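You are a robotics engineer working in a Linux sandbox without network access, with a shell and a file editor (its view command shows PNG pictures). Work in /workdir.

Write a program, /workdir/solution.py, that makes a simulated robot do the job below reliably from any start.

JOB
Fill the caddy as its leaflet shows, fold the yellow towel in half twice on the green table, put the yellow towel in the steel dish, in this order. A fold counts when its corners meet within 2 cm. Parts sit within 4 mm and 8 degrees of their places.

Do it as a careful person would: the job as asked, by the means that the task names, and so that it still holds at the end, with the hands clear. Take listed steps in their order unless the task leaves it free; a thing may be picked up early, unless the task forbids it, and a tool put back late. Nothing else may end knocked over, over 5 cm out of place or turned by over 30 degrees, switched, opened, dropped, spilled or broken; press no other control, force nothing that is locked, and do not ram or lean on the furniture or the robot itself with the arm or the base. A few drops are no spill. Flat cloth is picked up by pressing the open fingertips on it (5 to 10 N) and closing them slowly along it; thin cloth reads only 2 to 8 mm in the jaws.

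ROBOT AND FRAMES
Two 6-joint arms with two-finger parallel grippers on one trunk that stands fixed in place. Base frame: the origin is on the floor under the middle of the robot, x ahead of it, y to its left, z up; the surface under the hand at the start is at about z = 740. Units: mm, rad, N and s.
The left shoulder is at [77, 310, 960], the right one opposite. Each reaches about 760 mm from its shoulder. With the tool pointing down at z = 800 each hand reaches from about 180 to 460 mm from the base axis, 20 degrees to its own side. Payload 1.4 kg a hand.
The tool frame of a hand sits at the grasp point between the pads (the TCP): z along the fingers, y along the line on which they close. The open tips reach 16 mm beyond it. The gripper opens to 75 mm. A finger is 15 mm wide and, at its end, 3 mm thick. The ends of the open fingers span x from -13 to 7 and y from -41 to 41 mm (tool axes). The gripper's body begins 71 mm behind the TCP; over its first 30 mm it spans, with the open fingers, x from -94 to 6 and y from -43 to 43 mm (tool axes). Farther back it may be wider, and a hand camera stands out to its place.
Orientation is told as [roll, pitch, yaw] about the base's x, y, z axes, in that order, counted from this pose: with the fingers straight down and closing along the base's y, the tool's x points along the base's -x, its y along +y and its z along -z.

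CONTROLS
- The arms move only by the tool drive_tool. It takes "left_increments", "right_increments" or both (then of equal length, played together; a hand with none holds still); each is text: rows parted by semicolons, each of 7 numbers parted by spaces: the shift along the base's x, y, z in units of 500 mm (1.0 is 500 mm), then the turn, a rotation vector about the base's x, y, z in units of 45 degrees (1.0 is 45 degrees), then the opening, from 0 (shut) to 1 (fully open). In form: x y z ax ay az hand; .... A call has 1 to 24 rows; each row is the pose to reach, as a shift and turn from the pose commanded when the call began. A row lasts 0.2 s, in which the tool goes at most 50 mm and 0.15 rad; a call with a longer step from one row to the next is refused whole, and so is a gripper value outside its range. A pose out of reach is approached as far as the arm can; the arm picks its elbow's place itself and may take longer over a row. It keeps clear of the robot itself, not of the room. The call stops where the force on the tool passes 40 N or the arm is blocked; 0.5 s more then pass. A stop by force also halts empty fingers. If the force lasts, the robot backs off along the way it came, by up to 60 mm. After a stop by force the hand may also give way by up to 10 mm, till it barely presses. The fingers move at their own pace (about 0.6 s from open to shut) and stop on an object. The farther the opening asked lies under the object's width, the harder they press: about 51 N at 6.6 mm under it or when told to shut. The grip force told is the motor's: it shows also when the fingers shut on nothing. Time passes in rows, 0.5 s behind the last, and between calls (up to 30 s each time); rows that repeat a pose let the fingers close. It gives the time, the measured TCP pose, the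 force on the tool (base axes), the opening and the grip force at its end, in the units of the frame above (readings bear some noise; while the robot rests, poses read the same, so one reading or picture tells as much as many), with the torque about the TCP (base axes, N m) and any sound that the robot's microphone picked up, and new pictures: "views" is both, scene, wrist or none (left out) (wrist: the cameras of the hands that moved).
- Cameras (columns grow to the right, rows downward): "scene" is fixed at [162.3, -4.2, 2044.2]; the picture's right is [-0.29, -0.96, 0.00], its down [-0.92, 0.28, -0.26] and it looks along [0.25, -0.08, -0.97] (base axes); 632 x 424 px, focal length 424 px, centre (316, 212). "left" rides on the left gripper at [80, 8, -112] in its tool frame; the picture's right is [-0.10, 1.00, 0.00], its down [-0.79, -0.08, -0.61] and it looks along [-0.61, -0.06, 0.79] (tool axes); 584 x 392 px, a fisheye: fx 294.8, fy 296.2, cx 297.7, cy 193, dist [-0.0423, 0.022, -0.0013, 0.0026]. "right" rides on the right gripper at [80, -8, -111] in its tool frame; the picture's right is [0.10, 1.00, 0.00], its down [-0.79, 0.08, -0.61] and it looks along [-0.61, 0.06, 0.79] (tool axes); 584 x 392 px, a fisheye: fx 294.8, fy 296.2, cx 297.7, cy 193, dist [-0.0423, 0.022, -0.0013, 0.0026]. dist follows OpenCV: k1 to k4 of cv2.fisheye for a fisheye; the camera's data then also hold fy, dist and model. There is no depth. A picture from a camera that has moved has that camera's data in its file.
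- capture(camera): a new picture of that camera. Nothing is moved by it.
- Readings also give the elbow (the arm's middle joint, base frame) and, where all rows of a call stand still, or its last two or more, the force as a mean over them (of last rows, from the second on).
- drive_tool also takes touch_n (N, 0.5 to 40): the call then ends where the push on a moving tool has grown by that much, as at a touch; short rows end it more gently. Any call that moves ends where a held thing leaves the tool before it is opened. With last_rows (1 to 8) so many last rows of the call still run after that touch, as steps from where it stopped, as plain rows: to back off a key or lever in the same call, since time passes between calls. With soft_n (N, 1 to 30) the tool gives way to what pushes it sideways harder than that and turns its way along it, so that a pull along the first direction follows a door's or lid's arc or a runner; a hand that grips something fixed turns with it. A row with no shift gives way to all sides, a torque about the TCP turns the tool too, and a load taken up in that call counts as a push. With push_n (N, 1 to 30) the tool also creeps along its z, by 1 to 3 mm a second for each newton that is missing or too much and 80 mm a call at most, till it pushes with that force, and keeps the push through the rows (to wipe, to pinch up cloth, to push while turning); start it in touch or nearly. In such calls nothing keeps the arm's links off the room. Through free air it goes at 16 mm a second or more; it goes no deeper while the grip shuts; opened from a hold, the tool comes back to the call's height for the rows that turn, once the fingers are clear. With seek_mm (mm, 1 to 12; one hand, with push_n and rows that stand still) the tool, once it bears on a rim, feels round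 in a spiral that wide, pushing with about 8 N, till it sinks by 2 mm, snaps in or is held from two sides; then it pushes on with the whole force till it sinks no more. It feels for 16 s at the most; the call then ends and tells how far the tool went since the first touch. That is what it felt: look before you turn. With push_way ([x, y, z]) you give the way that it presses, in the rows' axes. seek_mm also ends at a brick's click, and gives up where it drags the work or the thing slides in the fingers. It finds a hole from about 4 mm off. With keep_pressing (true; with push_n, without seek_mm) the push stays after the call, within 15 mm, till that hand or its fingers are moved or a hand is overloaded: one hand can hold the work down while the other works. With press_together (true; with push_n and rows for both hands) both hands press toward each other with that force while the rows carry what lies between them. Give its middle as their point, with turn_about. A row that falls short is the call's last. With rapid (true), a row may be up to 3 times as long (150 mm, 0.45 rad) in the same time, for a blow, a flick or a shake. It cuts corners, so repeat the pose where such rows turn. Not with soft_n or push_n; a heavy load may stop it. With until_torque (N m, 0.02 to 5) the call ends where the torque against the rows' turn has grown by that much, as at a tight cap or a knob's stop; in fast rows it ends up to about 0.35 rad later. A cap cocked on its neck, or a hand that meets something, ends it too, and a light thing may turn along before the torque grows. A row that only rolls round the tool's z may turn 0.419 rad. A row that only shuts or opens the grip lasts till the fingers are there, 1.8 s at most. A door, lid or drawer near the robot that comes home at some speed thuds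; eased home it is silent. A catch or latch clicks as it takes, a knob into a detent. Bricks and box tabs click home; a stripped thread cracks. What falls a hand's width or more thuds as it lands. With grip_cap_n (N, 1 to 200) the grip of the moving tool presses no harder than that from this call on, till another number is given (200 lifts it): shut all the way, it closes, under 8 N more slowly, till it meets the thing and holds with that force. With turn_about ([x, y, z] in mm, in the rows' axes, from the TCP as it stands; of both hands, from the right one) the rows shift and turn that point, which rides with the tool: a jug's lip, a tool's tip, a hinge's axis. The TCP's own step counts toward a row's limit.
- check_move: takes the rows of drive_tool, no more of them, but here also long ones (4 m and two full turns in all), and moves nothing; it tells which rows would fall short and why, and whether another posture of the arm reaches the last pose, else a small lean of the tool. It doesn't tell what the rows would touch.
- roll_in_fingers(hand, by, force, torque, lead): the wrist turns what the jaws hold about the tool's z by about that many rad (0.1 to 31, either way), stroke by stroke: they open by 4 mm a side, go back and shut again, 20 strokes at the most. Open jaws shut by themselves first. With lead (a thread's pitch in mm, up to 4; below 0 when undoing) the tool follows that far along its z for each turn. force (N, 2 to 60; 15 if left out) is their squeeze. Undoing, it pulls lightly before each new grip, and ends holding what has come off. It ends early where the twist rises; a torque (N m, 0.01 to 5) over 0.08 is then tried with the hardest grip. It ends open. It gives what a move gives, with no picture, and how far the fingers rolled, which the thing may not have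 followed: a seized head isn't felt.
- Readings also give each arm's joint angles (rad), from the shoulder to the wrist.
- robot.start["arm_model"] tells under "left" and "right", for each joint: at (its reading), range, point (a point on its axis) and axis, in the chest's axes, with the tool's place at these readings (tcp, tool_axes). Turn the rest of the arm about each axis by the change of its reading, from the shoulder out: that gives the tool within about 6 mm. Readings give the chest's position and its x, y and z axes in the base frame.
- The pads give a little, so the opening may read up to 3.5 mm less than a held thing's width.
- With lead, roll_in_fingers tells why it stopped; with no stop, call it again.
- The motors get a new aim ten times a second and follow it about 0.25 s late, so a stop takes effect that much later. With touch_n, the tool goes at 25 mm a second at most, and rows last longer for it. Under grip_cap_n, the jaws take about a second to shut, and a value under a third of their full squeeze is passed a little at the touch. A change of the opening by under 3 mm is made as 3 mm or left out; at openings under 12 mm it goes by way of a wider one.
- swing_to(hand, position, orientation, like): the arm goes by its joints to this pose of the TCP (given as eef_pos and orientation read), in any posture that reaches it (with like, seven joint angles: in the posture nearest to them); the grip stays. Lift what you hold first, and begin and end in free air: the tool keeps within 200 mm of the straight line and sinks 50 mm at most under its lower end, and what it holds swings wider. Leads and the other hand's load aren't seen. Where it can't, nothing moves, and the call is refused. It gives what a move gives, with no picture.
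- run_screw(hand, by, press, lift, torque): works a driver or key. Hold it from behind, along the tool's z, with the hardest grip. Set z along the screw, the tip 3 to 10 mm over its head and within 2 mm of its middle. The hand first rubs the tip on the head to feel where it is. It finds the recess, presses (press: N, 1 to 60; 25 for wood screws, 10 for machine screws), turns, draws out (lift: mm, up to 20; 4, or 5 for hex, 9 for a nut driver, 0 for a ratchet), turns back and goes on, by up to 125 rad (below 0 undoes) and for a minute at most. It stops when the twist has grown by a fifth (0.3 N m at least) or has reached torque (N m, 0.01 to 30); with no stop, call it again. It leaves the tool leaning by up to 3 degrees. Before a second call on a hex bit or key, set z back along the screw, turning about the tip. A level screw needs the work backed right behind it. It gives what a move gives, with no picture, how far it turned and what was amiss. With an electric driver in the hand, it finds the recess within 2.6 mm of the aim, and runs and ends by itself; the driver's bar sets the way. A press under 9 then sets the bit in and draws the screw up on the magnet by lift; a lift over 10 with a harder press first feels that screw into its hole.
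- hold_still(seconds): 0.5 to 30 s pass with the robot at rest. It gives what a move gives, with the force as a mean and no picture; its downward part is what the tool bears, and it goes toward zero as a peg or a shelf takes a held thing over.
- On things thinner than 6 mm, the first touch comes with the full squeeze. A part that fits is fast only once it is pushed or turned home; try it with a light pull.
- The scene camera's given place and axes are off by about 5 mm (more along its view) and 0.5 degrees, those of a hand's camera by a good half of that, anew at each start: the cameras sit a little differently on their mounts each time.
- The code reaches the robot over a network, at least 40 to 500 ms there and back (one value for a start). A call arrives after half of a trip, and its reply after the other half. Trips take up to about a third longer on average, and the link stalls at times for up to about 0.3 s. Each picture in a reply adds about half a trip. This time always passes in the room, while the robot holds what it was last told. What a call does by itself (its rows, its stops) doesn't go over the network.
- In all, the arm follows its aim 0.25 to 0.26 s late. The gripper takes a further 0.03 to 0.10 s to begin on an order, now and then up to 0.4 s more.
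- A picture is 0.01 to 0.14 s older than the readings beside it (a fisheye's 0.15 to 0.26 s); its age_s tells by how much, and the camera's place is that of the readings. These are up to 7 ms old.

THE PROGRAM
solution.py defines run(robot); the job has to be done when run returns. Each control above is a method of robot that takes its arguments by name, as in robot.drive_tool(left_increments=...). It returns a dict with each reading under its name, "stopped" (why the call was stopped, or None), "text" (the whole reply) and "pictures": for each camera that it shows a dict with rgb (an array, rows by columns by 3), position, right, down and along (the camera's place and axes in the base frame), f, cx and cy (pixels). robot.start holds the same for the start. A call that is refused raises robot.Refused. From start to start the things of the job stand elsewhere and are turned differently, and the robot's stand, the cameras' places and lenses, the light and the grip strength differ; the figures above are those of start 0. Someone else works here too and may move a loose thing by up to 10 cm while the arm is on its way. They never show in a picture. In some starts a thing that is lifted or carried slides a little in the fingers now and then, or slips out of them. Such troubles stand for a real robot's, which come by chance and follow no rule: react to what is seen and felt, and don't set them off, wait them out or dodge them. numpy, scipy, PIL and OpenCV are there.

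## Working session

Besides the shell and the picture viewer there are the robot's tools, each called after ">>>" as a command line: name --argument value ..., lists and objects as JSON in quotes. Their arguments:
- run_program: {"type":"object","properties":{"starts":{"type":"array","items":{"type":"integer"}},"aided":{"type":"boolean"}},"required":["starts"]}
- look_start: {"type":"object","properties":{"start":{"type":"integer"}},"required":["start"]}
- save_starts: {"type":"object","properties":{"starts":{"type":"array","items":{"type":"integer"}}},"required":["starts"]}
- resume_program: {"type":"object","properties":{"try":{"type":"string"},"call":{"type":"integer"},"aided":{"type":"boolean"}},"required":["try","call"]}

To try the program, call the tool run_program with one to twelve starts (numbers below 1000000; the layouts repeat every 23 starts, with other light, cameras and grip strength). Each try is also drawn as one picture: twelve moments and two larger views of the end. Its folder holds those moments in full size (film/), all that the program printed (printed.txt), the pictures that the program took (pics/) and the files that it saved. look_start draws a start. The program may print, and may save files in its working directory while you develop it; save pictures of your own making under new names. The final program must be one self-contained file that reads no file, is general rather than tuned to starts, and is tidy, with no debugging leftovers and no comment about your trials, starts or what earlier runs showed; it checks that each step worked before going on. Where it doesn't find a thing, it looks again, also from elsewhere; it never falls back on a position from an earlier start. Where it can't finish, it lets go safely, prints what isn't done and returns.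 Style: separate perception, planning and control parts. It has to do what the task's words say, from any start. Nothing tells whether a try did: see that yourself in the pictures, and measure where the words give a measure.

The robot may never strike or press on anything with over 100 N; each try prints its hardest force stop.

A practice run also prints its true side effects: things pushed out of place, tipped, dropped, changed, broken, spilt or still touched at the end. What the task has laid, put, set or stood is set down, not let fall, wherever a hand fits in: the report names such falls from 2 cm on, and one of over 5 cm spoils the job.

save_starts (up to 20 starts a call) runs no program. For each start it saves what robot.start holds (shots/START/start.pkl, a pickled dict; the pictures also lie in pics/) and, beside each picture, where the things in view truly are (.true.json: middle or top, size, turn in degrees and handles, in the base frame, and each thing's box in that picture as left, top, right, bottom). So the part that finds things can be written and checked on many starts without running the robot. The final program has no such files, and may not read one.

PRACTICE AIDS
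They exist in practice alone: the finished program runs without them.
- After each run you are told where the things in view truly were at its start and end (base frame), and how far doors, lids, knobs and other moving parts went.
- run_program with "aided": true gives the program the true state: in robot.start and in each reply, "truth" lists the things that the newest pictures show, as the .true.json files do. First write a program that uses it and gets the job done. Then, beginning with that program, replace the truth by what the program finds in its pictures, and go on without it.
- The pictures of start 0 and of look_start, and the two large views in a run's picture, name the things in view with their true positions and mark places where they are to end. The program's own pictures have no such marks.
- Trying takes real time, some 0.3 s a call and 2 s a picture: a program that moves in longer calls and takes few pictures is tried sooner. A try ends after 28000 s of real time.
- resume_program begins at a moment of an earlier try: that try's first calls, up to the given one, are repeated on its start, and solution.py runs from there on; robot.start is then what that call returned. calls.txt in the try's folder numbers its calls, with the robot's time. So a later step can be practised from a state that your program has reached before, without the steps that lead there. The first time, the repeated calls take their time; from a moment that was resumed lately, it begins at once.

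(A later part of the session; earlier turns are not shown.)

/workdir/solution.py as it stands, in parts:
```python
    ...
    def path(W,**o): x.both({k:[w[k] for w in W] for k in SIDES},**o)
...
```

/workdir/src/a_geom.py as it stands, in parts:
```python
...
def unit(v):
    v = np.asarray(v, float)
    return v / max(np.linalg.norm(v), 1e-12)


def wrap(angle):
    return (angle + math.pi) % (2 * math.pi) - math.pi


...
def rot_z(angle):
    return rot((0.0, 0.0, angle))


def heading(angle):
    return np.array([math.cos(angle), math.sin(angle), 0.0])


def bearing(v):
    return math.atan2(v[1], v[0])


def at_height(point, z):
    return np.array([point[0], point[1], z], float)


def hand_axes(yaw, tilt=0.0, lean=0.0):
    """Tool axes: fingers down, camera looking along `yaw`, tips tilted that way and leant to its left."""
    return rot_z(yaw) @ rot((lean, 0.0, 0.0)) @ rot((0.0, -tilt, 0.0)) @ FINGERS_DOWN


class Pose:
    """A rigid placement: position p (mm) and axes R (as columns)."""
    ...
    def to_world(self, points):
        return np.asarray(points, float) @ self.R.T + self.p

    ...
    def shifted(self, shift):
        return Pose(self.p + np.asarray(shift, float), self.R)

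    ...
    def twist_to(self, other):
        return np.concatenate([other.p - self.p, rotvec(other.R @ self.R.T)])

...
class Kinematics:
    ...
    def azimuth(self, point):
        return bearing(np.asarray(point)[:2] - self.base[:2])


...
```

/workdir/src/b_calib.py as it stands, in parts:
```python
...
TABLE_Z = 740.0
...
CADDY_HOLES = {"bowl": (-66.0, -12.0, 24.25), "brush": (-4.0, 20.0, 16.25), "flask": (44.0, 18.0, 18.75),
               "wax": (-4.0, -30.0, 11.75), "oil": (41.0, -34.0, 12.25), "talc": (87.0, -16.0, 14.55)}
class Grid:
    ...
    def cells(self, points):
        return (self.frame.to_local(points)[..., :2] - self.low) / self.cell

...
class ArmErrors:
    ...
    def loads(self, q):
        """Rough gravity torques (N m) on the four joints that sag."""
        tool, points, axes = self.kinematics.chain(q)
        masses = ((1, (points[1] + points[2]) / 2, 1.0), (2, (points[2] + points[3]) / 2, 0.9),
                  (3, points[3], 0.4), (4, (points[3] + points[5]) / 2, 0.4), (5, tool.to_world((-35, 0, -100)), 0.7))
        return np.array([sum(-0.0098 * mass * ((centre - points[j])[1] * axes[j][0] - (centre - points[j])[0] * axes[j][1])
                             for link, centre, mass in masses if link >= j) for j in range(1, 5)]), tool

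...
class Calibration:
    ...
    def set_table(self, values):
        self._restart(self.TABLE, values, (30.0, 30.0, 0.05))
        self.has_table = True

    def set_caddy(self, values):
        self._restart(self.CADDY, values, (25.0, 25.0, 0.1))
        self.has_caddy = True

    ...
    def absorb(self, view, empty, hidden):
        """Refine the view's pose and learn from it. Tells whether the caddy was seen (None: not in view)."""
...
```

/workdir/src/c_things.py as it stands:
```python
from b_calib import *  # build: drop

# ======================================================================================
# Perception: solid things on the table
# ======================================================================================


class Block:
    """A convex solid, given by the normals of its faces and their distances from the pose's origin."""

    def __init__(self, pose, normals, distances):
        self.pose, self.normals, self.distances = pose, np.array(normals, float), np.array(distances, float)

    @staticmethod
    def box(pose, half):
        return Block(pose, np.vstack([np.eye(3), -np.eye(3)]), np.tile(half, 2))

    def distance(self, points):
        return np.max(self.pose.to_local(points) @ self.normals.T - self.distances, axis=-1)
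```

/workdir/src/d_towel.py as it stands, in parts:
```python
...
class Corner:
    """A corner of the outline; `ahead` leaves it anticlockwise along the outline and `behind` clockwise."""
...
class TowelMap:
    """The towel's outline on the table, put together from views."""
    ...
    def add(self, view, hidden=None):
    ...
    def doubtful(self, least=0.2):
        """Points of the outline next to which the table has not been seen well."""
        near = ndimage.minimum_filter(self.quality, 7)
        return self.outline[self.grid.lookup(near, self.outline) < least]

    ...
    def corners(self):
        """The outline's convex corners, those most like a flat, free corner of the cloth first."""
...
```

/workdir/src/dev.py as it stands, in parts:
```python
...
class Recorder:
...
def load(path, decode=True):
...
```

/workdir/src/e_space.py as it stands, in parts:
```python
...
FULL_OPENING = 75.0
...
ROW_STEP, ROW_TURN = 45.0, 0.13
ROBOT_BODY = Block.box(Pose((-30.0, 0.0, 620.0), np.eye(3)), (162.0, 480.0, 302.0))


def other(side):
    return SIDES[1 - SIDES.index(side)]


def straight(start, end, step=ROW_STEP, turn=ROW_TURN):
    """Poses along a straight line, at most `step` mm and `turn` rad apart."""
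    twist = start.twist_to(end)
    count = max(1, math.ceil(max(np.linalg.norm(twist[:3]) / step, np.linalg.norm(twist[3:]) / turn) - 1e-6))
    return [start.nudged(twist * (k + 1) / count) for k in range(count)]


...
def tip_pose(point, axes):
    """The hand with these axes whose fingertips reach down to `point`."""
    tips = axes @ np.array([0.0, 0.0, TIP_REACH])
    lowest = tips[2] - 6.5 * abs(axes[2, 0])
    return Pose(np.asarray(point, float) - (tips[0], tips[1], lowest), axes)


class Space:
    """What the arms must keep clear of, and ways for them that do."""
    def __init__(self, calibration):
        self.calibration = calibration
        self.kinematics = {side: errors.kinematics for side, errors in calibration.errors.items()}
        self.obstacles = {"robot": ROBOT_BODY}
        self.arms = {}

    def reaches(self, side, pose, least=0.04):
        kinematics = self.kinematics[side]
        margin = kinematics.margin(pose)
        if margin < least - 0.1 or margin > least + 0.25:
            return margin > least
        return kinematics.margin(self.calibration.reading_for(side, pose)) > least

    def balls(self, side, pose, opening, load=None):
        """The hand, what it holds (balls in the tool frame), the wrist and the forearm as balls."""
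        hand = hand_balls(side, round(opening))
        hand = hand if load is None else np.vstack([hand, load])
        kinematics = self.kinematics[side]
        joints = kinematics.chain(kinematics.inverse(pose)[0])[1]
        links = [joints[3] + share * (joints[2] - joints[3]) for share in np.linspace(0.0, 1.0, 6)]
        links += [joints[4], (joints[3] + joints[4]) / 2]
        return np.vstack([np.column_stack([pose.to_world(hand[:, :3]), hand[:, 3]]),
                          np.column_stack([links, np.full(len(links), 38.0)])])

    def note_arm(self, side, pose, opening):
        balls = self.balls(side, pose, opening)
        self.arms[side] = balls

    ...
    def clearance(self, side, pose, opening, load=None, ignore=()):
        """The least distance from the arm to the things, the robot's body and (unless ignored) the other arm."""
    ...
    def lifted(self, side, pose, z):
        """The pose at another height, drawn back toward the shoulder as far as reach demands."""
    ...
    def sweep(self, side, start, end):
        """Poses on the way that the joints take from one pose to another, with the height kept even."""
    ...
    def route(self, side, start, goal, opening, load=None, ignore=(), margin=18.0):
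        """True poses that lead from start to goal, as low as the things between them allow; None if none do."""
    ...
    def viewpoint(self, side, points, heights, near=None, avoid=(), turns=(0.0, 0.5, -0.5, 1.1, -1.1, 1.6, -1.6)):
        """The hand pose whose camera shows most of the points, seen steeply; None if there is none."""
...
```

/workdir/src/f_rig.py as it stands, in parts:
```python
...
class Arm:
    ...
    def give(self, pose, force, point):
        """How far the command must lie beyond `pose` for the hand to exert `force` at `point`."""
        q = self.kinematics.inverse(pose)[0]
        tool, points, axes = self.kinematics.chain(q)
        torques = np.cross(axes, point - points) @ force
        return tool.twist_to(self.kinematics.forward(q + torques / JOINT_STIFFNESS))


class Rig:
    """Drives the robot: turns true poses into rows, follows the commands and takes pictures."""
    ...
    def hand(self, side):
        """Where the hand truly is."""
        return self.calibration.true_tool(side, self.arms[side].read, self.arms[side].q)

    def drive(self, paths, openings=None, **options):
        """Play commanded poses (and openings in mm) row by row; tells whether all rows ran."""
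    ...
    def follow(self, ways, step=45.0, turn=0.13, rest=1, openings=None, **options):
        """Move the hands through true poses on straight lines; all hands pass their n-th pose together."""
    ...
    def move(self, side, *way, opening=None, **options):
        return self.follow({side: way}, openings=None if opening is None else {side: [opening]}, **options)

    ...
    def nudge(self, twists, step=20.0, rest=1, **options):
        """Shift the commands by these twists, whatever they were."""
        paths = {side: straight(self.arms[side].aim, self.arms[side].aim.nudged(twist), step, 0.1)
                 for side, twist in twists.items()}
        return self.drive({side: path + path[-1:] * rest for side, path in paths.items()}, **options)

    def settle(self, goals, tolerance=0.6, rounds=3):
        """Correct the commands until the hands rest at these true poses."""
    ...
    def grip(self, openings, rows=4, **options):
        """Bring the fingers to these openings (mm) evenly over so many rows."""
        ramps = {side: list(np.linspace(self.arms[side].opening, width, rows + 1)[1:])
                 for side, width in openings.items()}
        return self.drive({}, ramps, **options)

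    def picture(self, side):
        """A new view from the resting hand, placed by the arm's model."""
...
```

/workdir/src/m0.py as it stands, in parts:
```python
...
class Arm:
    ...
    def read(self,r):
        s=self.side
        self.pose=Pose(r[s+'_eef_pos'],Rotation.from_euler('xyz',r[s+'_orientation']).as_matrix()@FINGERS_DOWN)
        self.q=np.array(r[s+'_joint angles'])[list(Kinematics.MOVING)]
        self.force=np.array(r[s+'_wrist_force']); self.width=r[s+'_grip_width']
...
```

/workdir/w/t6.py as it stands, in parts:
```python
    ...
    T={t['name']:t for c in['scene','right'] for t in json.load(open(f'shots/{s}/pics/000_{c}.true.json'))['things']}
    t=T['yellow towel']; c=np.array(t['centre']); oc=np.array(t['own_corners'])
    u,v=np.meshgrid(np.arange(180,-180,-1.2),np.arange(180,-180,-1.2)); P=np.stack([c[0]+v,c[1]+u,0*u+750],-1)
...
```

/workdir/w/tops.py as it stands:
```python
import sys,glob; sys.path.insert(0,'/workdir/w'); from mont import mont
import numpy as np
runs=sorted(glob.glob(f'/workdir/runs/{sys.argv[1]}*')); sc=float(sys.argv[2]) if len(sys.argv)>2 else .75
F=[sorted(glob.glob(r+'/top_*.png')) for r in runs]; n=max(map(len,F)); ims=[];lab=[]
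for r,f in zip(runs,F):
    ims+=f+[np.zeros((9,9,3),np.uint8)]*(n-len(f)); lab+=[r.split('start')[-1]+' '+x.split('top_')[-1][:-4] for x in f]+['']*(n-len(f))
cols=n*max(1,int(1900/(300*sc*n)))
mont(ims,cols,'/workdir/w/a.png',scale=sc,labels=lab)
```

>>> run_program --starts '[2,10,21,9]' --aided true

```text
start 2: the program crashed; ended at 118 s after 62 calls; force stops 0; side effects: none; picture: runs/010_start2/film.png
truly, at the start (base frame, mm): wooden caddy middle [283.0, 381.0, 752.0], turned -86.0 degrees; lather bowl middle [460.0, 121.0, 761.0], turned 58.0 degrees; lather brush middle [609.0, 392.0, 785.0], turned 142.0 degrees; wax stick middle [381.0, 330.0, 768.0], turned -40.0 degrees; aftershave flask middle [372.0, 179.0, 785.0], turned 4.0 degrees; talc shaker middle [450.0, 227.0, 777.0], turned -47.0 degrees; beard oil middle [610.0, 101.0, 772.0], turned -171.0 degrees; soap cake middle [438.0, 490.0, 753.0], turned 62.0 degrees; bowl lid middle [594.0, 517.0, 753.0], turned -39.0 degrees; yellow towel middle [476.0, -36.0, 758.0], its own corners [[421.0, 38.0, 748.0], [397.0, -118.0, 749.0], [562.0, -187.0, 743.0], [539.0, 10.0, 743.0]], 36% lying open; green table top [560.0, 0.0, 740.0], turned -90.0 degrees; steel dish top [395.0, -385.0, 744.0], turned -90.0 degrees; steel dish middle [395.0, -385.0, 755.0], turned -90.0 degrees
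truly, at the end (base frame, mm): wooden caddy middle [283.0, 381.0, 752.0], turned -86.0 degrees; lather bowl middle [460.0, 121.0, 761.0], turned 58.0 degrees; lather brush middle [609.0, 392.0, 785.0], turned 142.0 degrees; wax stick middle [381.0, 330.0, 768.0], turned -40.0 degrees; aftershave flask middle [372.0, 179.0, 785.0], turned 4.0 degrees; talc shaker middle [450.0, 227.0, 777.0], turned -47.0 degrees; beard oil middle [610.0, 101.0, 772.0], turned -171.0 degrees; soap cake middle [438.0, 490.0, 753.0], turned 62.0 degrees; bowl lid middle [594.0, 517.0, 753.0], turned -39.0 degrees; yellow towel middle [619.0, -105.0, 750.0], its own corners [[428.0, -33.0, 749.0], [561.0, -270.0, 744.0], [802.0, -235.0, 743.0], [597.0, -14.0, 743.0]], 63% lying open; green table top [560.0, 0.0, 740.0], turned -90.0 degrees; steel dish top [395.0, -385.0, 744.0], turned -90.0 degrees; steel dish middle [395.0, -385.0, 755.0], turned -90.0 degrees
Traceback (most recent call last):
  File "solution.py", line 17, in run
    x.pinch({'left':x.reach('left',at_height(q1.point+28*q1.inward,741),n-0.4,rise=45),'right':x.reach('right',at_height(q2.point+28*q2.inward,741),n+0.4,rise=45)})
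    ~~~~~~~^^^^^^^^^^^^^^^^^^^^^^^^^^^^^^^^^^^^^^^^^^^^^^^^^^^^^^^^^^^^^^^^^^^^^^^^^^^^^^^^^^^^^^^^^^^^^^^^^^^^^^^^^^^^^^^^^^^^^^^^^^^^^^^^^^^^^^^^^^^^^^^^^^^^^^^^^
  File "/workdir/src/x0.py", line 75, in pinch
    for k,P in poses.items(): s.go(k,P.shifted((0,0,45)),opening)
                                     ^^^^^^^^^
AttributeError: 'NoneType' object has no attribute 'shifted'

start 10: the program crashed; ended at 117 s after 59 calls; force stops 0; side effects: none; picture: runs/010_start10/film.png
truly, at the start (base frame, mm): wooden caddy middle [291.0, 224.0, 752.0], turned -85.0 degrees; lather bowl middle [460.0, 87.0, 761.0], turned -161.0 degrees; lather brush middle [404.0, 346.0, 785.0], turned -88.0 degrees; wax stick middle [606.0, 84.0, 768.0], turned -162.0 degrees; aftershave flask middle [470.0, 257.0, 785.0], turned -74.0 degrees; talc shaker middle [584.0, -2.0, 777.0], turned 36.0 degrees; beard oil middle [478.0, 198.0, 772.0], turned -159.0 degrees; soap cake middle [550.0, 84.0, 753.0], turned -155.0 degrees; bowl lid middle [506.0, 389.0, 753.0], turned -138.0 degrees; yellow towel middle [428.0, -141.0, 760.0], its own corners [[433.0, -73.0, 743.0], [346.0, -205.0, 747.0], [480.0, -294.0, 743.0], [517.0, -92.0, 743.0]], 31% lying open; green table top [560.0, -100.0, 740.0], turned -90.0 degrees; steel dish top [395.0, -485.0, 744.0], turned -90.0 degrees
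truly, at the end (base frame, mm): wooden caddy middle [291.0, 224.0, 752.0], turned -85.0 degrees; lather bowl middle [460.0, 87.0, 761.0], turned -161.0 degrees; lather brush middle [404.0, 346.0, 785.0], turned -88.0 degrees; wax stick middle [606.0, 84.0, 768.0], turned -162.0 degrees; aftershave flask middle [470.0, 257.0, 785.0], turned -74.0 degrees; talc shaker middle [584.0, -2.0, 777.0], turned 36.0 degrees; beard oil middle [478.0, 198.0, 772.0], turned -159.0 degrees; soap cake middle [550.0, 84.0, 753.0], turned -155.0 degrees; bowl lid middle [506.0, 389.0, 753.0], turned -138.0 degrees; yellow towel middle [554.0, -207.0, 752.0], its own corners [[418.0, -67.0, 747.0], [475.0, -352.0, 744.0], [748.0, -338.0, 746.0], [598.0, -124.0, 743.0]], 57% lying open; green table top [560.0, -100.0, 740.0], turned -90.0 degrees; steel dish top [395.0, -485.0, 744.0], turned -90.0 degrees; steel dish middle [395.0, -485.0, 755.0], turned -90.0 degrees
Traceback (most recent call last):
  File "solution.py", line 17, in run
    x.pinch({'left':x.reach('left',at_height(q1.point+28*q1.inward,741),n-0.4,rise=45),'right':x.reach('right',at_height(q2.point+28*q2.inward,741),n+0.4,rise=45)})
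    ~~~~~~~^^^^^^^^^^^^^^^^^^^^^^^^^^^^^^^^^^^^^^^^^^^^^^^^^^^^^^^^^^^^^^^^^^^^^^^^^^^^^^^^^^^^^^^^^^^^^^^^^^^^^^^^^^^^^^^^^^^^^^^^^^^^^^^^^^^^^^^^^^^^^^^^^^^^^^^^^
  File "/workdir/src/x0.py", line 75, in pinch
    for k,P in poses.items(): s.go(k,P.shifted((0,0,45)),opening)
                                     ^^^^^^^^^
AttributeError: 'NoneType' object has no attribute 'shifted'

start 21: the program ran to its end; ended at 168 s after 100 calls; force stops 0; side effects: none; picture: runs/010_start21/film.png
truly, at the start (base frame, mm): wooden caddy middle [292.0, 138.0, 752.0], turned -81.0 degrees; lather bowl middle [388.0, 316.0, 761.0], turned 86.0 degrees; lather brush middle [448.0, 122.0, 785.0], turned 49.0 degrees; wax stick middle [407.0, 28.0, 768.0], turned 94.0 degrees; aftershave flask middle [590.0, 125.0, 785.0], turned 165.0 degrees; talc shaker middle [536.0, 60.0, 777.0], turned -18.0 degrees; beard oil middle [608.0, 265.0, 772.0], turned -174.0 degrees; soap cake middle [510.0, 186.0, 753.0], turned -7.0 degrees; bowl lid middle [531.0, 269.0, 753.0], turned -59.0 degrees; yellow towel middle [463.0, -144.0, 759.0], its own corners [[495.0, -80.0, 743.0], [361.0, -169.0, 752.0], [439.0, -304.0, 743.0], [578.0, -139.0, 745.0]], 33% lying open; green table top [560.0, -150.0, 740.0], turned -90.0 degrees; steel dish top [395.0, -535.0, 744.0], turned -90.0 degrees
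truly, at the end (base frame, mm): wooden caddy middle [292.0, 138.0, 752.0], turned -81.0 degrees; lather bowl middle [388.0, 316.0, 761.0], turned 86.0 degrees; lather brush middle [448.0, 122.0, 785.0], turned 49.0 degrees; wax stick middle [407.0, 28.0, 768.0], turned 94.0 degrees; aftershave flask middle [590.0, 125.0, 785.0], turned 165.0 degrees; talc shaker middle [536.0, 60.0, 777.0], turned -18.0 degrees; beard oil middle [608.0, 265.0, 772.0], turned -174.0 degrees; soap cake middle [510.0, 186.0, 753.0], turned -7.0 degrees; bowl lid middle [531.0, 269.0, 753.0], turned -59.0 degrees; yellow towel middle [449.0, -230.0, 745.0], its own corners [[612.0, -80.0, 748.0], [295.0, -96.0, 743.0], [288.0, -361.0, 746.0], [628.0, -356.0, 743.0]], 84% lying open; green table top [560.0, -150.0, 740.0], turned -90.0 degrees; steel dish top [395.0, -535.0, 744.0], turned -90.0 degrees; steel dish middle [395.0, -535.0, 755.0], turned -90.0 degrees; label feeder middle [441.0, 830.0, 777.0], turned -90.0 degrees

start 9: the program crashed; ended at 111 s after 58 calls; force stops 0; side effects: none; picture: runs/010_start9/film.png
truly, at the start (base frame, mm): wooden caddy middle [217.0, 151.0, 752.0], turned -96.0 degrees; lather bowl middle [450.0, -49.0, 761.0], turned 9.0 degrees; lather brush middle [389.0, 75.0, 785.0], turned -28.0 degrees; wax stick middle [453.0, 60.0, 768.0], turned 98.0 degrees; aftershave flask middle [278.0, 356.0, 785.0], turned -90.0 degrees; talc shaker middle [501.0, 203.0, 777.0], turned 173.0 degrees; beard oil middle [448.0, 197.0, 772.0], turned 50.0 degrees; soap cake middle [293.0, -63.0, 753.0], turned -83.0 degrees; bowl lid middle [352.0, 230.0, 753.0], turned 23.0 degrees; yellow towel middle [411.0, -200.0, 761.0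], its own corners [[361.0, -127.0, 756.0], [331.0, -274.0, 747.0], [491.0, -346.0, 743.0], [477.0, -138.0, 743.0]], 34% lying open; green table top [460.0, -150.0, 740.0], turned -90.0 degrees; steel dish top [295.0, -535.0, 744.0], turned -90.0 degrees; label feeder middle [341.0, 830.0, 777.0], turned -90.0 degrees
truly, at the end (base frame, mm): wooden caddy middle [217.0, 151.0, 752.0], turned -96.0 degrees; lather bowl middle [450.0, -49.0, 761.0], turned 9.0 degrees; lather brush middle [389.0, 75.0, 785.0], turned -28.0 degrees; wax stick middle [453.0, 60.0, 768.0], turned 98.0 degrees; aftershave flask middle [278.0, 356.0, 785.0], turned -90.0 degrees; talc shaker middle [501.0, 203.0, 777.0], turned 173.0 degrees; beard oil middle [448.0, 197.0, 772.0], turned 50.0 degrees; soap cake middle [294.0, -55.0, 753.0], turned -78.0 degrees; bowl lid middle [352.0, 230.0, 753.0], turned 23.0 degrees; yellow towel middle [546.0, -259.0, 747.0], its own corners [[350.0, -173.0, 748.0], [455.0, -412.0, 744.0], [729.0, -409.0, 745.0], [555.0, -189.0, 743.0]], 74% lying open; green table top [460.0, -150.0, 740.0], turned -90.0 degrees; steel dish top [295.0, -535.0, 744.0], turned -90.0 degrees; steel dish middle [295.0, -535.0, 755.0], turned -90.0 degrees; label feeder middle [341.0, 830.0, 777.0], turned -90.0 degrees
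Traceback (most recent call last):
  File "solution.py", line 17, in run
    x.pinch({'left':x.reach('left',at_height(q1.point+28*q1.inward,741),n-0.4,rise=45),'right':x.reach('right',at_height(q2.point+28*q2.inward,741),n+0.4,rise=45)})
    ~~~~~~~^^^^^^^^^^^^^^^^^^^^^^^^^^^^^^^^^^^^^^^^^^^^^^^^^^^^^^^^^^^^^^^^^^^^^^^^^^^^^^^^^^^^^^^^^^^^^^^^^^^^^^^^^^^^^^^^^^^^^^^^^^^^^^^^^^^^^^^^^^^^^^^^^^^^^^^^^
  File "/workdir/src/x0.py", line 75, in pinch
    for k,P in poses.items(): s.go(k,P.shifted((0,0,45)),opening)
                                     ^^^^^^^^^
AttributeError: 'NoneType' object has no attribute 'shifted'
```

```bash
cd /workdir; cat runs/010_start21/dbg.txt | cut -c1-230;  grep -h "SHORT\|ROUTE\|width\| d corners" runs/010_start{2,10,9}/dbg.txt | cut -c1-200; python3 w/tops.py 010 0.78
```

```text
20 a corners [[495, -80, 743], [361, -169, 752], [439, -304, 743], [578, -139, 745]] open 0.33 top 797.0 
 views 3 area 33976.0 found [([425.0, -304.0], 0.4, 14), ([505.0, -44.0], 1.5, 37), ([566.0, -133.0], 2.0, 13), ([384.0, -83.0], 2.5, 90), ([432.0, -28.0], 2.8, 81)]
24 right press dev [-1.4 -0.   1.5] f [-1.4  0.7  6.7] tilt 0
26 right width 4.4
38 b corners [[501, -84, 743], [448, -331, 744], [679, -354, 743], [639, -78, 743]] open 0.55 top 783.0 
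 views 4 area 59420.0 found [([630.0, -76.0], 0.4, 9), ([436.0, -330.0], 0.6, 12), ([529.0, -53.0], 1.0, 42), ([508.0, -55.0], 1.5, 29), ([396.0, -123.0], 1.6, 112)]
43 right press dev [1.1 0.5 0.7] f [3.2 0.7 5.7] tilt 0
45 right width 3.1
57 c corners [[504, -83, 743], [306, -75, 744], [400, -326, 747], [640, -76, 743]] open 0.57 top 781.0 
 views 4 area 62936.0 found [([390.0, -326.0], 0.4, 11), ([630.0, -74.0], 0.5, 10), ([291.0, -69.0], 2.7, 16), ([368.0, -81.0], 2.9, 63), ([623.0, -172.0], 4.0, 98)]
saved c call 57
64 left press dev [-0.6  1.9  0.8] f [-4.8  6.1  7.2] tilt 0
64 right press dev [-0.4  1.1  1.2] f [0.5 0.3 4.9] tilt 0
66 left width 4.2
66 right width 4.0
half 110 [-1.  -0.2 -1.1] [2.  0.5 0.7] 4.0 4.0
69 hang corners [[587, -101, 798], [530, -119, 1087], [526, -348, 1080], [571, -364, 796]] open 0.12 top 1134.0 
half 117 [ 4.  -6.   2.3] [-2.4  3.1 -2.8] 4.0 4.0
71 hang corners [[602, -110, 795], [529, -118, 1083], [525, -349, 1082], [574, -373, 801]] open 0.13 top 1130.0 
half 124 [-3.4  0.1 -3. ] [-1.9  4.1 -2. ] 4.0 4.0
73 hang corners [[592, -97, 809], [524, -116, 1097], [526, -350, 1086], [571, -362, 804]] open 0.12 top 1143.0 
75 laid corners [[612, -80, 748], [304, -121, 753], [296, -357, 743], [628, -356, 743]] open 0.79 top 775.0 
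86 d corners [[612, -80, 748], [295, -96, 743], [288, -361, 746], [628, -356, 743]] open 0.84 top 776.0 
 views 4 area 91896.0 found [([618.0, -357.0], 0.4, 11), ([607.0, -79.0], 0.7, 7), ([283.0, -94.0], 0.9, 13), ([278.0, -359.0], 0.9, 10), ([394.0, -380.0], 4.2, 108)]
saved d call 88
body -500 780 every row is in reach
body -500 860 every row is in reach
body -500 900 every row is in reach
body -400 780 right hand would fall short: row 2 (row 2: the arm would meet the robot's body; short by 21.0 mm and 0.0 rad; no clear posture reaches the last pose from here)
body -400 860 right hand would fall short: row 2 (row 2: the arm would meet the robot's body; short by 21.0 mm and 0.0 rad; no clear posture reaches the last pose from here)
body -400 900 every row is in reach
body -300 780 right hand would fall short: row 2 (row 2: the arm would meet the robot's body; short by 52.0 mm and 0.0 rad; no clear posture reaches the last pose from here)
body -300 860 right hand would fall short: row 2 (row 2: the arm would meet the robot's body; short by 77.0 mm and 0.0 rad; no clear posture reaches the last pose from here)
body -300 900 right hand would fall short: row 2 (row 2: the arm would meet the robot's body; short by 65.0 mm and 0.0 rad; no clear posture reaches the last pose from here; it does with the tool turned by [-0.367, 0.367, 0.0] rad
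body -100 780 right hand would fall short: row 2 (row 2: the arm would meet the robot's body; short by 21.0 mm and 0.0 rad; no clear posture reaches the last pose from here)
body -100 860 right hand would fall short: row 2 (row 2: the arm would meet the robot's body; short by 21.0 mm and 0.0 rad; no clear posture reaches the last pose from here)
body -100 900 every row is in reach
29 right width 3.8
48 right width 0.0
27 right width 3.7
46 right width 0.0
25 right width 3.4
44 right width 0.0
```

View /workdir/w/a.png

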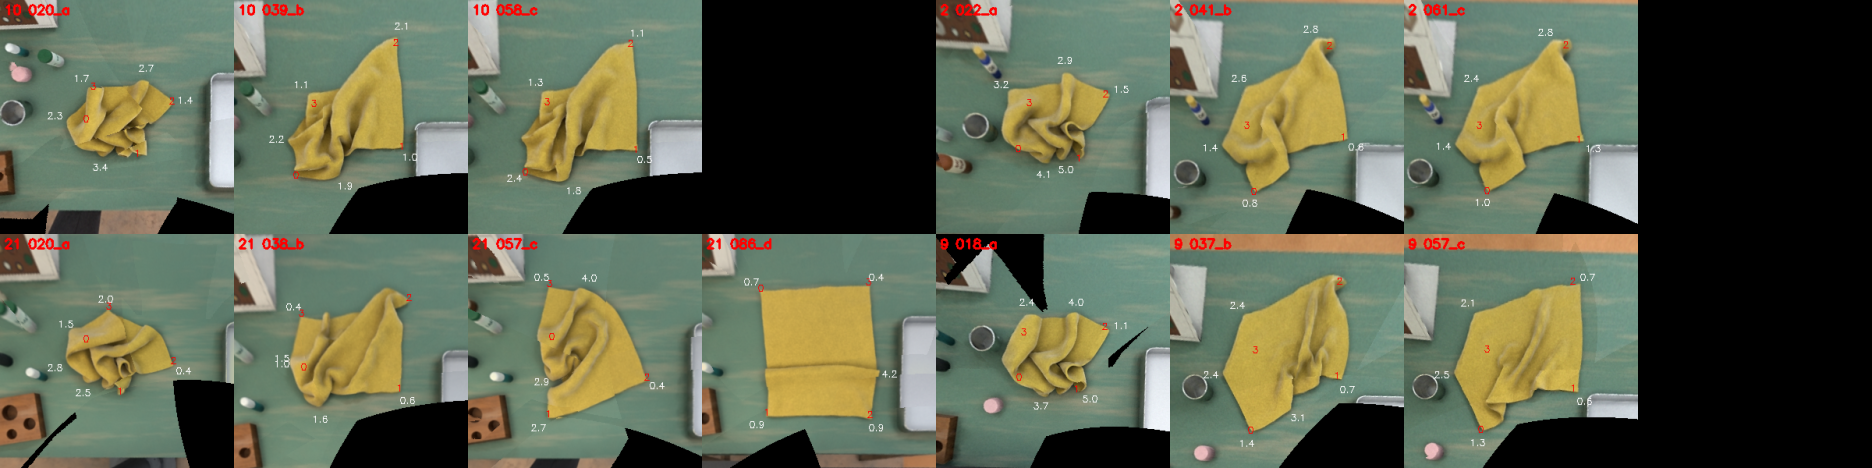

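```bash
cd /workdir; for s in 2 10 9; do grep -A6 " b corners" runs/010_start$s/dbg.txt | cut -c1-200; done; python3 - <<'E'
import sys; sys.path.insert(0,'/workdir/w')
from off import *
for run,a,b in (('010_start2',41,50),('010_start10',39,48),('010_start21',38,46)):
  for n,name,kw,r in dev.load(f'/workdir/runs/{run}/log.pkl',False):
    if a<=n<=b and 't' in r: print(run,n,r['right_eef_pos'],r['right_orientation'],r['right_grip_width'],r['right_wrist_force'])
E
```

```text
41 b corners [[428, -32, 748], [567, -263, 744], [802, -226, 743], [597, -14, 743]] open 0.6 top 777.0 
 views 4 area 67168.0 found [([559.0, -272.0], 0.6, 12), ([426.0, -33.0], 0.8, 5), ([543.0, 49.0], 1.4, 83), ([695.0, -15.0], 2.6, 98), ([815.0, -192.0], 2.8, 36)]
46 right press dev [-2.6 -1.  -1.1] f [-10.9  -0.5   5.4] tilt 11
48 right width 0.0
61 c corners [[428, -33, 749], [561, -270, 744], [802, -235, 743], [597, -14, 743]] open 0.63 top 777.0 
 views 4 area 68668.0 found [([425.0, -33.0], 1.0, 7), ([555.0, -281.0], 1.3, 13), ([545.0, 48.0], 1.4, 81), ([694.0, -15.0], 2.4, 97), ([808.0, -198.0], 2.8, 38)]
saved c call 61
39 b corners [[414, -79, 745], [487, -350, 744], [754, -335, 755], [598, -124, 743]] open 0.55 top 782.0 
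 views 4 area 60608.0 found [([481.0, -351.0], 1.0, 7), ([623.0, -113.0], 1.1, 28), ([407.0, -186.0], 1.9, 107), ([768.0, -336.0], 2.1, 19), ([502.0, -59.0], 2.2, 90)]
44 right press dev [-0.5 -0.5  1.4] f [-1.6  1.3  6.7] tilt 0
46 right width 0.0
58 c corners [[418, -67, 747], [475, -352, 744], [748, -338, 746], [598, -124, 743]] open 0.57 top 781.0 
 views 4 area 61852.0 found [([471.0, -354.0], 0.5, 5), ([748.0, -340.0], 1.1, 4), ([624.0, -113.0], 1.3, 28), ([393.0, -174.0], 1.8, 110), ([416.0, -66.0], 2.4, 4)]
saved c call 58
37 b corners [[351, -177, 748], [490, -400, 744], [733, -405, 747], [556, -190, 743]] open 0.72 top 772.0 
 views 4 area 79020.0 found [([479.0, -410.0], 0.7, 15), ([344.0, -179.0], 1.4, 9), ([493.0, -105.0], 2.4, 105), ([647.0, -163.0], 2.4, 95), ([399.0, -275.0], 3.1, 110)]
42 right press dev [-0.2  1.1  0. ] f [ 5.1 -1.5  6. ] tilt 0
44 right width 0.0
57 c corners [[350, -173, 748], [455, -412, 744], [729, -409, 745], [555, -189, 743]] open 0.74 top 769.0 
 views 4 area 81368.0 found [([443.0, -421.0], 0.6, 15), ([717.0, -427.0], 0.7, 22), ([343.0, -177.0], 1.3, 10), ([650.0, -161.0], 2.1, 99), ([492.0, -105.0], 2.5, 105)]
saved c call 57
010_start2 42 [584.1, -239.5, 806.5] [-0.051, -0.234, 0.936] 39.7 [-2.5, -1.0, -1.1]
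010_start2 43 [586.6, -238.7, 774.8] [-0.052, -0.235, 0.935] 39.7 [-0.2, 0.3, 0.7]
010_start2 44 [584.3, -239.3, 769.6] [-0.04, -0.225, 0.932] 39.7 [-2.1, -1.4, -0.5]
010_start2 45 [585.0, -241.0, 771.2] [-0.038, -0.229, 0.937] 39.7 [8.4, 1.0, -0.7]
010_start2 46 [582.5, -241.3, 762.2] [-0.03, -0.224, 0.936] 39.7 [-1.5, 0.1, 4.4]
010_start2 47 [583.2, -241.6, 762.0] [-0.031, -0.227, 0.937] 0.0 [1.2, -0.5, 6.2]
010_start2 48 [583.7, -242.8, 784.0] [-0.031, -0.227, 0.936] 0.0 [4.7, -0.1, 0.0]
010_start2 49 [343.8, 41.0, 776.2] [0.066, -0.002, -0.274] 0.0 [2.2, 2.2, -0.3]
010_start2 50 [298.1, 65.1, 775.7] [0.045, 0.007, -0.475] 0.0 [0.4, 2.0, -0.7]
010_start10 40 [505.4, -329.1, 804.3] [0.023, 0.0, 0.688] 40.0 [3.1, 0.1, 0.8]
010_start10 41 [505.3, -329.4, 767.7] [0.019, -0.005, 0.688] 40.0 [-2.3, -0.6, 1.3]
010_start10 42 [504.2, -333.1, 764.4] [0.024, -0.005, 0.686] 40.0 [-0.4, -0.4, 1.0]
010_start10 43 [504.5, -332.7, 763.4] [0.028, -0.009, 0.693] 40.0 [0.2, -0.7, 0.0]
010_start10 44 [503.6, -332.4, 758.2] [0.032, -0.009, 0.693] 40.0 [-1.9, 0.5, 5.3]
010_start10 45 [504.2, -332.9, 758.4] [0.028, -0.008, 0.695] 0.0 [-1.5, 0.8, 6.7]
010_start10 46 [501.1, -333.5, 773.8] [0.036, 0.005, 0.695] 0.0 [0.3, 0.4, -0.7]
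010_start10 47 [304.3, -49.9, 774.6] [-0.01, 0.04, -0.551] 0.0 [1.0, -0.1, -0.2]
010_start10 48 [305.6, -48.2, 766.7] [0.004, 0.033, -0.554] 0.0 [1.0, -0.6, -0.5]
010_start21 39 [471.8, -310.9, 806.5] [-0.019, -0.038, 0.766] 40.0 [2.5, 0.5, 0.5]
010_start21 40 [471.7, -310.4, 770.4] [-0.021, -0.037, 0.766] 40.0 [0.6, -1.0, 0.2]
010_start21 41 [469.0, -310.2, 764.5] [-0.014, -0.03, 0.768] 40.0 [-0.1, 0.8, 1.1]
010_start21 42 [470.1, -308.9, 763.9] [-0.014, -0.03, 0.768] 40.0 [-4.8, -0.6, 1.3]
010_start21 43 [471.2, -308.8, 758.2] [-0.014, -0.037, 0.763] 40.0 [-0.5, 0.3, 6.0]
010_start21 44 [471.5, -308.6, 758.2] [-0.016, -0.037, 0.761] 3.1 [-0.4, -0.3, 6.6]
010_start21 45 [468.7, -308.5, 774.7] [-0.012, -0.026, 0.763] 3.1 [0.0, -0.5, -1.3]
010_start21 46 [311.6, -98.6, 773.7] [0.025, 0.0, -0.478] 2.9 [1.0, -0.1, -0.9]
```

```bash
cd /workdir
python3 - <<'E'
s=open('/workdir/src/e_space.py').read()
s=s.replace("ROBOT_BODY = Block.box(Pose((-30.0, 0.0, 620.0), np.eye(3)), (162.0, 480.0, 302.0))\n","")
s=s.replace('''self.obstacles = {"robot": ROBOT_BODY}''','''self.obstacles = {"robot": Block.box(Pose((-40.0, 0.0, 640.0), np.eye(3)), (105.0, 480.0, 350.0))}
        for side in SIDES:
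            self.obstacles[side + " shoulder"] = Post(self.kinematics[side].base, [(0.0, 60.0), (290.0, 60.0)])''')
s=s.replace('''        links = [joints[3] + share * (joints[2] - joints[3]) for share in np.linspace(0.0, 1.0, 6)]''','''        links = [joints[3] + share * (joints[2] - joints[3]) for share in np.linspace(0.0, 0.8, 5)]''')
open('/workdir/src/e_space.py','w').write(s)
s=open('/workdir/src/c_things.py').read()
s+='''

class Post:
    """An upright round solid on the table, given by its radius at several heights."""

    def __init__(self, centre, profile):
        self.centre = at_height(centre, TABLE_Z)
        self.heights, self.radii = np.array(profile, float).T

    def distance(self, points):
        offset = np.asarray(points) - self.centre
        across = np.hypot(offset[..., 0], offset[..., 1]) - np.interp(offset[..., 2], self.heights, self.radii)
        above = offset[..., 2] - self.heights[-1]
        return np.where((across > 0) & (above > 0), np.hypot(across, above), np.maximum(across, above))
'''
open('/workdir/src/c_things.py','w').write(s)
E
cat > src/g_moves.py <<'E'
from f_rig import *  # build: drop


class Trouble(Exception):
    """A step did not go as planned; whoever asked for it may look again and retry."""


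class Operator:
    """Planned moves and looks, shared by the steps of the job."""

    def __init__(self, robot):
        self.rig = Rig(robot)
        self.calibration = self.rig.calibration
        self.space = Space(self.calibration)
        self.loads = {side: None for side in SIDES}

    def note_arms(self):
        for side in SIDES:
            self.space.note_arm(side, self.rig.hand(side), self.rig.arms[side].opening)

    def go(self, side, goal, opening=None, ignore=(), **options):
        """Take the hand to a true pose through free air."""
        self.note_arms()
        width = max(self.rig.arms[side].width, opening or 0.0)
        way = self.space.route(side, self.rig.hand(side), goal, width, self.loads[side], ignore)
        if way is None:
            raise Trouble(f"the {side} hand has no free way")
        if not self.rig.move(side, *way, opening=opening, **{"step": 49.5, "turn": 0.148, **options}):
            raise Trouble(f"the {side} hand was stopped on its way")

    def rest_pose(self, side):
        sign = 1.0 if side == "left" else -1.0
        return Pose((280.0, sign * 480.0, 970.0), hand_axes(sign * 0.6, 0.1))

    def park(self, side):
        if np.linalg.norm(self.rig.hand(side).p - self.rest_pose(side).p) > 30.0:
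            self.go(side, self.rest_pose(side))

    def look(self, side):
        view = self.rig.picture(side)
        self.calibration.absorb(view, CADDY_HOLES, lambda eye, points: np.zeros(len(points), bool))
        return view

    def view(self, side, points, heights, avoid=()):
        """Move the open hand to where its camera shows the points, and look."""
        self.note_arms()
        pose = self.space.viewpoint(side, np.atleast_2d(points), heights, self.rig.hand(side), avoid)
        if pose is None:
            raise Trouble(f"the {side} hand has no place to look from")
        self.go(side, pose, FULL_OPENING)
        return self.look(side)
E
cat > src/x0.py <<'E'
"""dev-only: aided experiment helpers"""
from g_moves import *
import dev, pickle, time
np.set_printoptions(precision=1,suppress=True,linewidth=170)
def log(*a):
    with open('dbg.txt','a') as f: print(*a,file=f)
class X(Operator):
    def __init__(s,robot):
        s.robot=dev.Recorder(robot); super().__init__(s.robot); s.cal=s.calibration; s.T=s.robot.truth; s.K=s.rig.kinematics
    def save(s,tag):
        r=s.robot; s.robot=s.rig.robot=None; pickle.dump((s,r.n),open(f'state_{tag}.pkl','wb')); s.robot=s.rig.robot=r; log('saved',tag,'call',r.n)
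    @staticmethod
    def resume(robot,path):
        s,n=pickle.load(open(path,'rb')); s.robot=s.rig.robot=dev.Recorder(robot); s.robot.truth.update({**s.T,**s.robot.truth}); s.T=s.robot.truth; s.robot.n=n; return s
    def tow(s,tag=''):
        t=s.T['yellow towel']; c=np.array(t['own_corners']); log(s.robot.n,tag,'corners',c.astype(int).tolist(),'open',t['lies_open'],'top',t['top_z'],'' if t['call']==s.robot.n else 'OLD'); return c
    def reach(s,side,p,yaw=None,tilt=0.0,rise=0,lean=True):
        """tips at p; tilt radial (lean ok) or about closing axis"""
        az=s.K[side].azimuth(p); yaw=az if yaw is None else yaw
        for t in np.arange(tilt,1.3,0.05):
            R=rot(-t*heading(az+math.pi/2))@hand_axes(yaw) if lean else hand_axes(yaw,t*np.sign(math.cos(yaw-az)))
            P=tip_pose(p,R)
            if s.space.reaches(side,P) and s.space.reaches(side,P.shifted((0,0,rise))): return P
    def go(s,side,goal,opening=None,**o):
        try: super().go(side,goal,opening,**o)
        except Trouble as e:
            log('TROUBLE',e,s.robot.n,goal.p,[l[:200] for l in s.rig.reply['text'].split('\n') if 'reach' in l or 'stopped' in l])
            if 'free way' in str(e): s.rig.move(side,*s.space.sweep(side,s.rig.hand(side),goal),opening=opening)
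    def both(s,ways,**o):
        ok=s.rig.follow(ways,**o)
        if not ok: log('SHORT',s.robot.n,[l[:200] for l in s.rig.reply['text'].split('\n') if 'reach' in l or 'stopped' in l])
        return ok
    def calibrate(s,sides=SIDES):
        cad=s.T['wooden caddy']; c=np.array(cad['centre']); s.cal.set_caddy([c[0],c[1],math.radians(cad['yaw'])])
        s.cal.set_table([*s.T['green table']['top'][:2],0]); s.tab=np.array(s.T['green table']['top'])
        s.space.obstacles['leaflet']=Block.box(Pose(s.tab+[250,300,133],np.eye(3)),(110,260,133))
        s.space.obstacles['dish']=Block.box(Pose(s.tab+[-165,-385,15],np.eye(3)),(108,143,15))
        s.space.obstacles['caddy']=Block.box(Pose(at_height(c,785),rot_z(math.radians(cad['yaw']))),(110,56,48))
        for side in SIDES: s.look(side)
        for side in sides:
            s.park(other(side)); eyes=[]
            for h in (300,220): eyes.append(s.view(side,at_height(c,764),(h,),avoid=eyes).camera.pose.p)
        s.park('left')
    def top(s,M,tag,C=()):
        c=np.array(s.T['yellow towel']['own_corners'])
        im=np.nan_to_num(M.rgb).clip(0,255).astype(np.uint8)[::-1,::-1,::-1].copy(); px=lambda q:(int(M.grid.shape[1]-1-M.grid.cells(q)[1]),int(M.grid.shape[0]-1-M.grid.cells(q)[0]))
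        for i,q in enumerate(c): cv2.putText(im,str(i),(px(q)[0]-4,px(q)[1]+4),0,.4,(0,0,255),1)
        for q in C[:5]: cv2.putText(im,'%.1f'%q.flaw,(px(q.point-30*q.inward)[0]-10,px(q.point-30*q.inward)[1]+4),0,.4,(255,255,255),1)
        o=px(M.middle); o=np.clip(o,150,M.grid.shape[0]-150); cv2.imwrite(f'top_{s.robot.n:03d}_{tag}.png',im[o[1]-150:o[1]+150,o[0]-150:o[0]+150]); pickle.dump((M.grid,M.rgb,M.quality,M.bare,c),open(f'map_{s.robot.n:03d}.pkl','wb'))
    def survey(s,tag,side='right',size=150,heights=(300,360,420),cell=2.0):
        mid=at_height(s.T['yellow towel']['centre'],743); M=TowelMap(mid,225*cell,cell); pts=mid+np.array([(a,b,0) for a in (-size,0,size) for b in (-size,0,size)])
        for k in range(4):
            M.add(s.view(side,pts,heights,avoid=M.eyes)); pts=M.doubtful(0.12)
            if len(pts)<3: break
            pts=pts[::3]; pts=pts+(pts-M.middle)/np.linalg.norm(pts-M.middle,axis=1)[:,None]*25
        c=s.tow(tag); C=M.corners(); log(' views',k+1,'area',M.area,'found',[(q.point[:2].round().tolist(),round(q.flaw,1),round(float(np.linalg.norm(c-q.point,axis=1).min()))) for q in C[:5]])
        s.top(M,tag,C); return M,c
    def near(s,M,c):
        q=min(M.corners(),key=lambda q:np.linalg.norm(q.point-c))
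        if np.linalg.norm(q.point-c)>30: log('corner not found',c); d=unit(at_height(M.middle-c,0)); return Corner(at_height(c,743),rot_z(-.785)@d,rot_z(.785)@d,9,0)
        return q
    def pinch(s,poses,opening=40,force=6,rows=6,lift=25,shot=False):
        rig=s.rig
        for k,P in poses.items(): s.go(k,P.shifted((0,0,45)),opening)
        s.both({k:[P.shifted((0,0,8))] for k,P in poses.items()},step=25); rig.settle({k:P.shifted((0,0,8)) for k,P in poses.items()},1.0,2)
        up={k:rig.arms[k].aim for k in poses}; f0={k:rig.arms[k].force for k in poses}
        rig.nudge({k:np.array([0,0,-8,0,0,0])+rig.arms[k].give(P,-force*UP,P.to_world((0,0,16))) for k,P in poses.items()},step=10,rest=2)
        for k,P in poses.items(): log(s.robot.n,k,'press dev',P.twist_to(rig.hand(k))[:3],'f',rig.arms[k].force-f0[k],'tilt',round(math.degrees(math.acos(min(1,-P.R[2,2])))))
        if shot:
            for k in poses: rig.picture(k)
        if not rig.grip({k:0 for k in poses},rows): log('cut',rig.reply['stopped'][:70]); rig.grip({k:0 for k in poses},2)
        rig.drive({k:straight(rig.arms[k].aim,up[k].shifted((0,0,lift-8)),12,.1)+[up[k].shifted((0,0,lift-8))] for k in poses})
        for k in poses:
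            log(s.robot.n,k,'width',rig.arms[k].width)
            if shot: rig.picture(k)
        return {k:rig.arms[k].width>1.0 for k in poses}
    def release(s,sides,opening=40,lift=60):
        s.rig.grip({k:opening for k in sides},3); s.rig.follow({k:[s.space.lifted(k,s.rig.hand(k),s.rig.hand(k).p[2]+lift)] for k in sides},step=25)
    def take(s,side,q,along,sign=1,across=None,side_in=16,**o):
        """ridge along edge `along` of corner q"""
        for op in (40,52,64):
            n=unit(np.cross(UP,along)); n=n*np.sign(n@q.inward); oth=q.ahead if abs(q.ahead@along)<.7 else q.behind
            pt=q.point+side_in*along+oth*(op/2+5)/max(oth@n,.6)
            P=s.reach(side,at_height(pt,741),bearing(sign*along),rise=45,lean=False)
            if s.pinch({side:P},op,**o)[side]: return P,op
        log('TAKE FAILED'); return P,op
    def options(s,side,q,end,inward_end):
        out=[]
        for along in (q.ahead,q.behind):
            for sign in (1,-1):
                pt=at_height(q.point+28*q.inward,741); P=s.reach(side,pt,bearing(sign*along),rise=45,lean=False)
                if P is None or s.space.clearance(side,P,40,ignore=('arm',))<3: continue
                for off in (0,.3,-.3,.6,-.6,.9,-.9):
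                    yaw=bearing(sign*along)+wrap(inward_end+off-bearing(q.inward)); Q=s.reach(side,at_height(end,742),yaw,rise=30)
                    if Q is not None: out.append((abs(off)+2*math.acos(min(1,-P.R[2,2]))+abs(Q.R[2,1])*2+.2*(sign<0),along,sign,Q))
        return min(out,key=lambda o:o[0])
    def carry(s,side,q,end,inward_end,up=15):
        cost,along,sign,Q=s.options(side,q,end,inward_end); log('carry cost',cost)
        s.take(side,q,along,sign)
        s.both({side:s.space.sweep(side,s.rig.hand(side),Q.shifted((0,0,up)))},step=25)
        s.rig.move(side,Q.shifted((0,0,5)),step=15); s.release([side])
E
cat > solution.py <<'E'
import sys; sys.path.insert(0,'/workdir/src')
from x0 import *
def run(robot):
    x=X(robot); rig=x.rig; x.calibrate(); T=x.T; tab=x.tab
    M,c=x.survey('a',size=100); q=x.near(M,c[2])
    way=heading(-0.3); x.carry('right',q,q.point+28*q.inward+way*200,bearing(-way))
    M,c=x.survey('b'); q=x.near(M,c[1])
    xn=max(280,tab[0]-280); yc=tab[1]-90
    x.carry('right',q,np.array([xn,yc+130,0]),-0.5)
    M,c=x.survey('c'); x.save('c'); q1=x.near(M,c[1]); q2=x.near(M,c[2])
    x.park('right'); h=unit(q2.point-q1.point); log('hem',np.linalg.norm(q2.point-q1.point))
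    PL,opL=x.take('left',q1,h); x.both({'left':[PL.shifted((0,0,4))]}); PR,opR=x.take('right',q2,-h)
    half=278/2-16-3
    def both(xx,z): return {'left':x.reach('left',np.array([xx,yc+half,z]),-math.pi/2),'right':x.reach('right',np.array([xx,yc-half,z]),math.pi/2)}
    def path(W,**o): x.both({k:[w[k] for w in W] for k in SIDES},**o)
    def shots(tag):
        V=[x.look(k) for k in SIDES]; x.robot.capture(camera='scene'); c=x.tow(tag); log('  f',rig.arms['left'].force,rig.arms['right'].force,rig.arms['left'].width,rig.arms['right'].width,'hands',rig.hand('left').p,rig.hand('right').p); return c
    path([both(xn+80,860),both(xn+60,1000),both(xn,1130)],step=30,rest=3); shots('hang'); x.save('hang')
    path([both(xn+70,1090),both(xn+140,1015),both(xn+235,920)],step=25); c=shots('apex')
    x0=(c[0,0]+c[3,0])/2+(rig.hand('left').p[0]+rig.hand('right').p[0]-c[1,0]-c[2,0])/2*0
    path([both(x0+150,885),both(x0+70,810)],step=20); c=shots('near'); x0=(c[0,0]+c[3,0])/2
    path([both(x0+25,750)],step=15); c=shots('down')
    x.release(SIDES); x.park('left')
    M,c=x.survey('d',size=120,cell=1.5); x.save('d')
E
```

```text
(no output)
```

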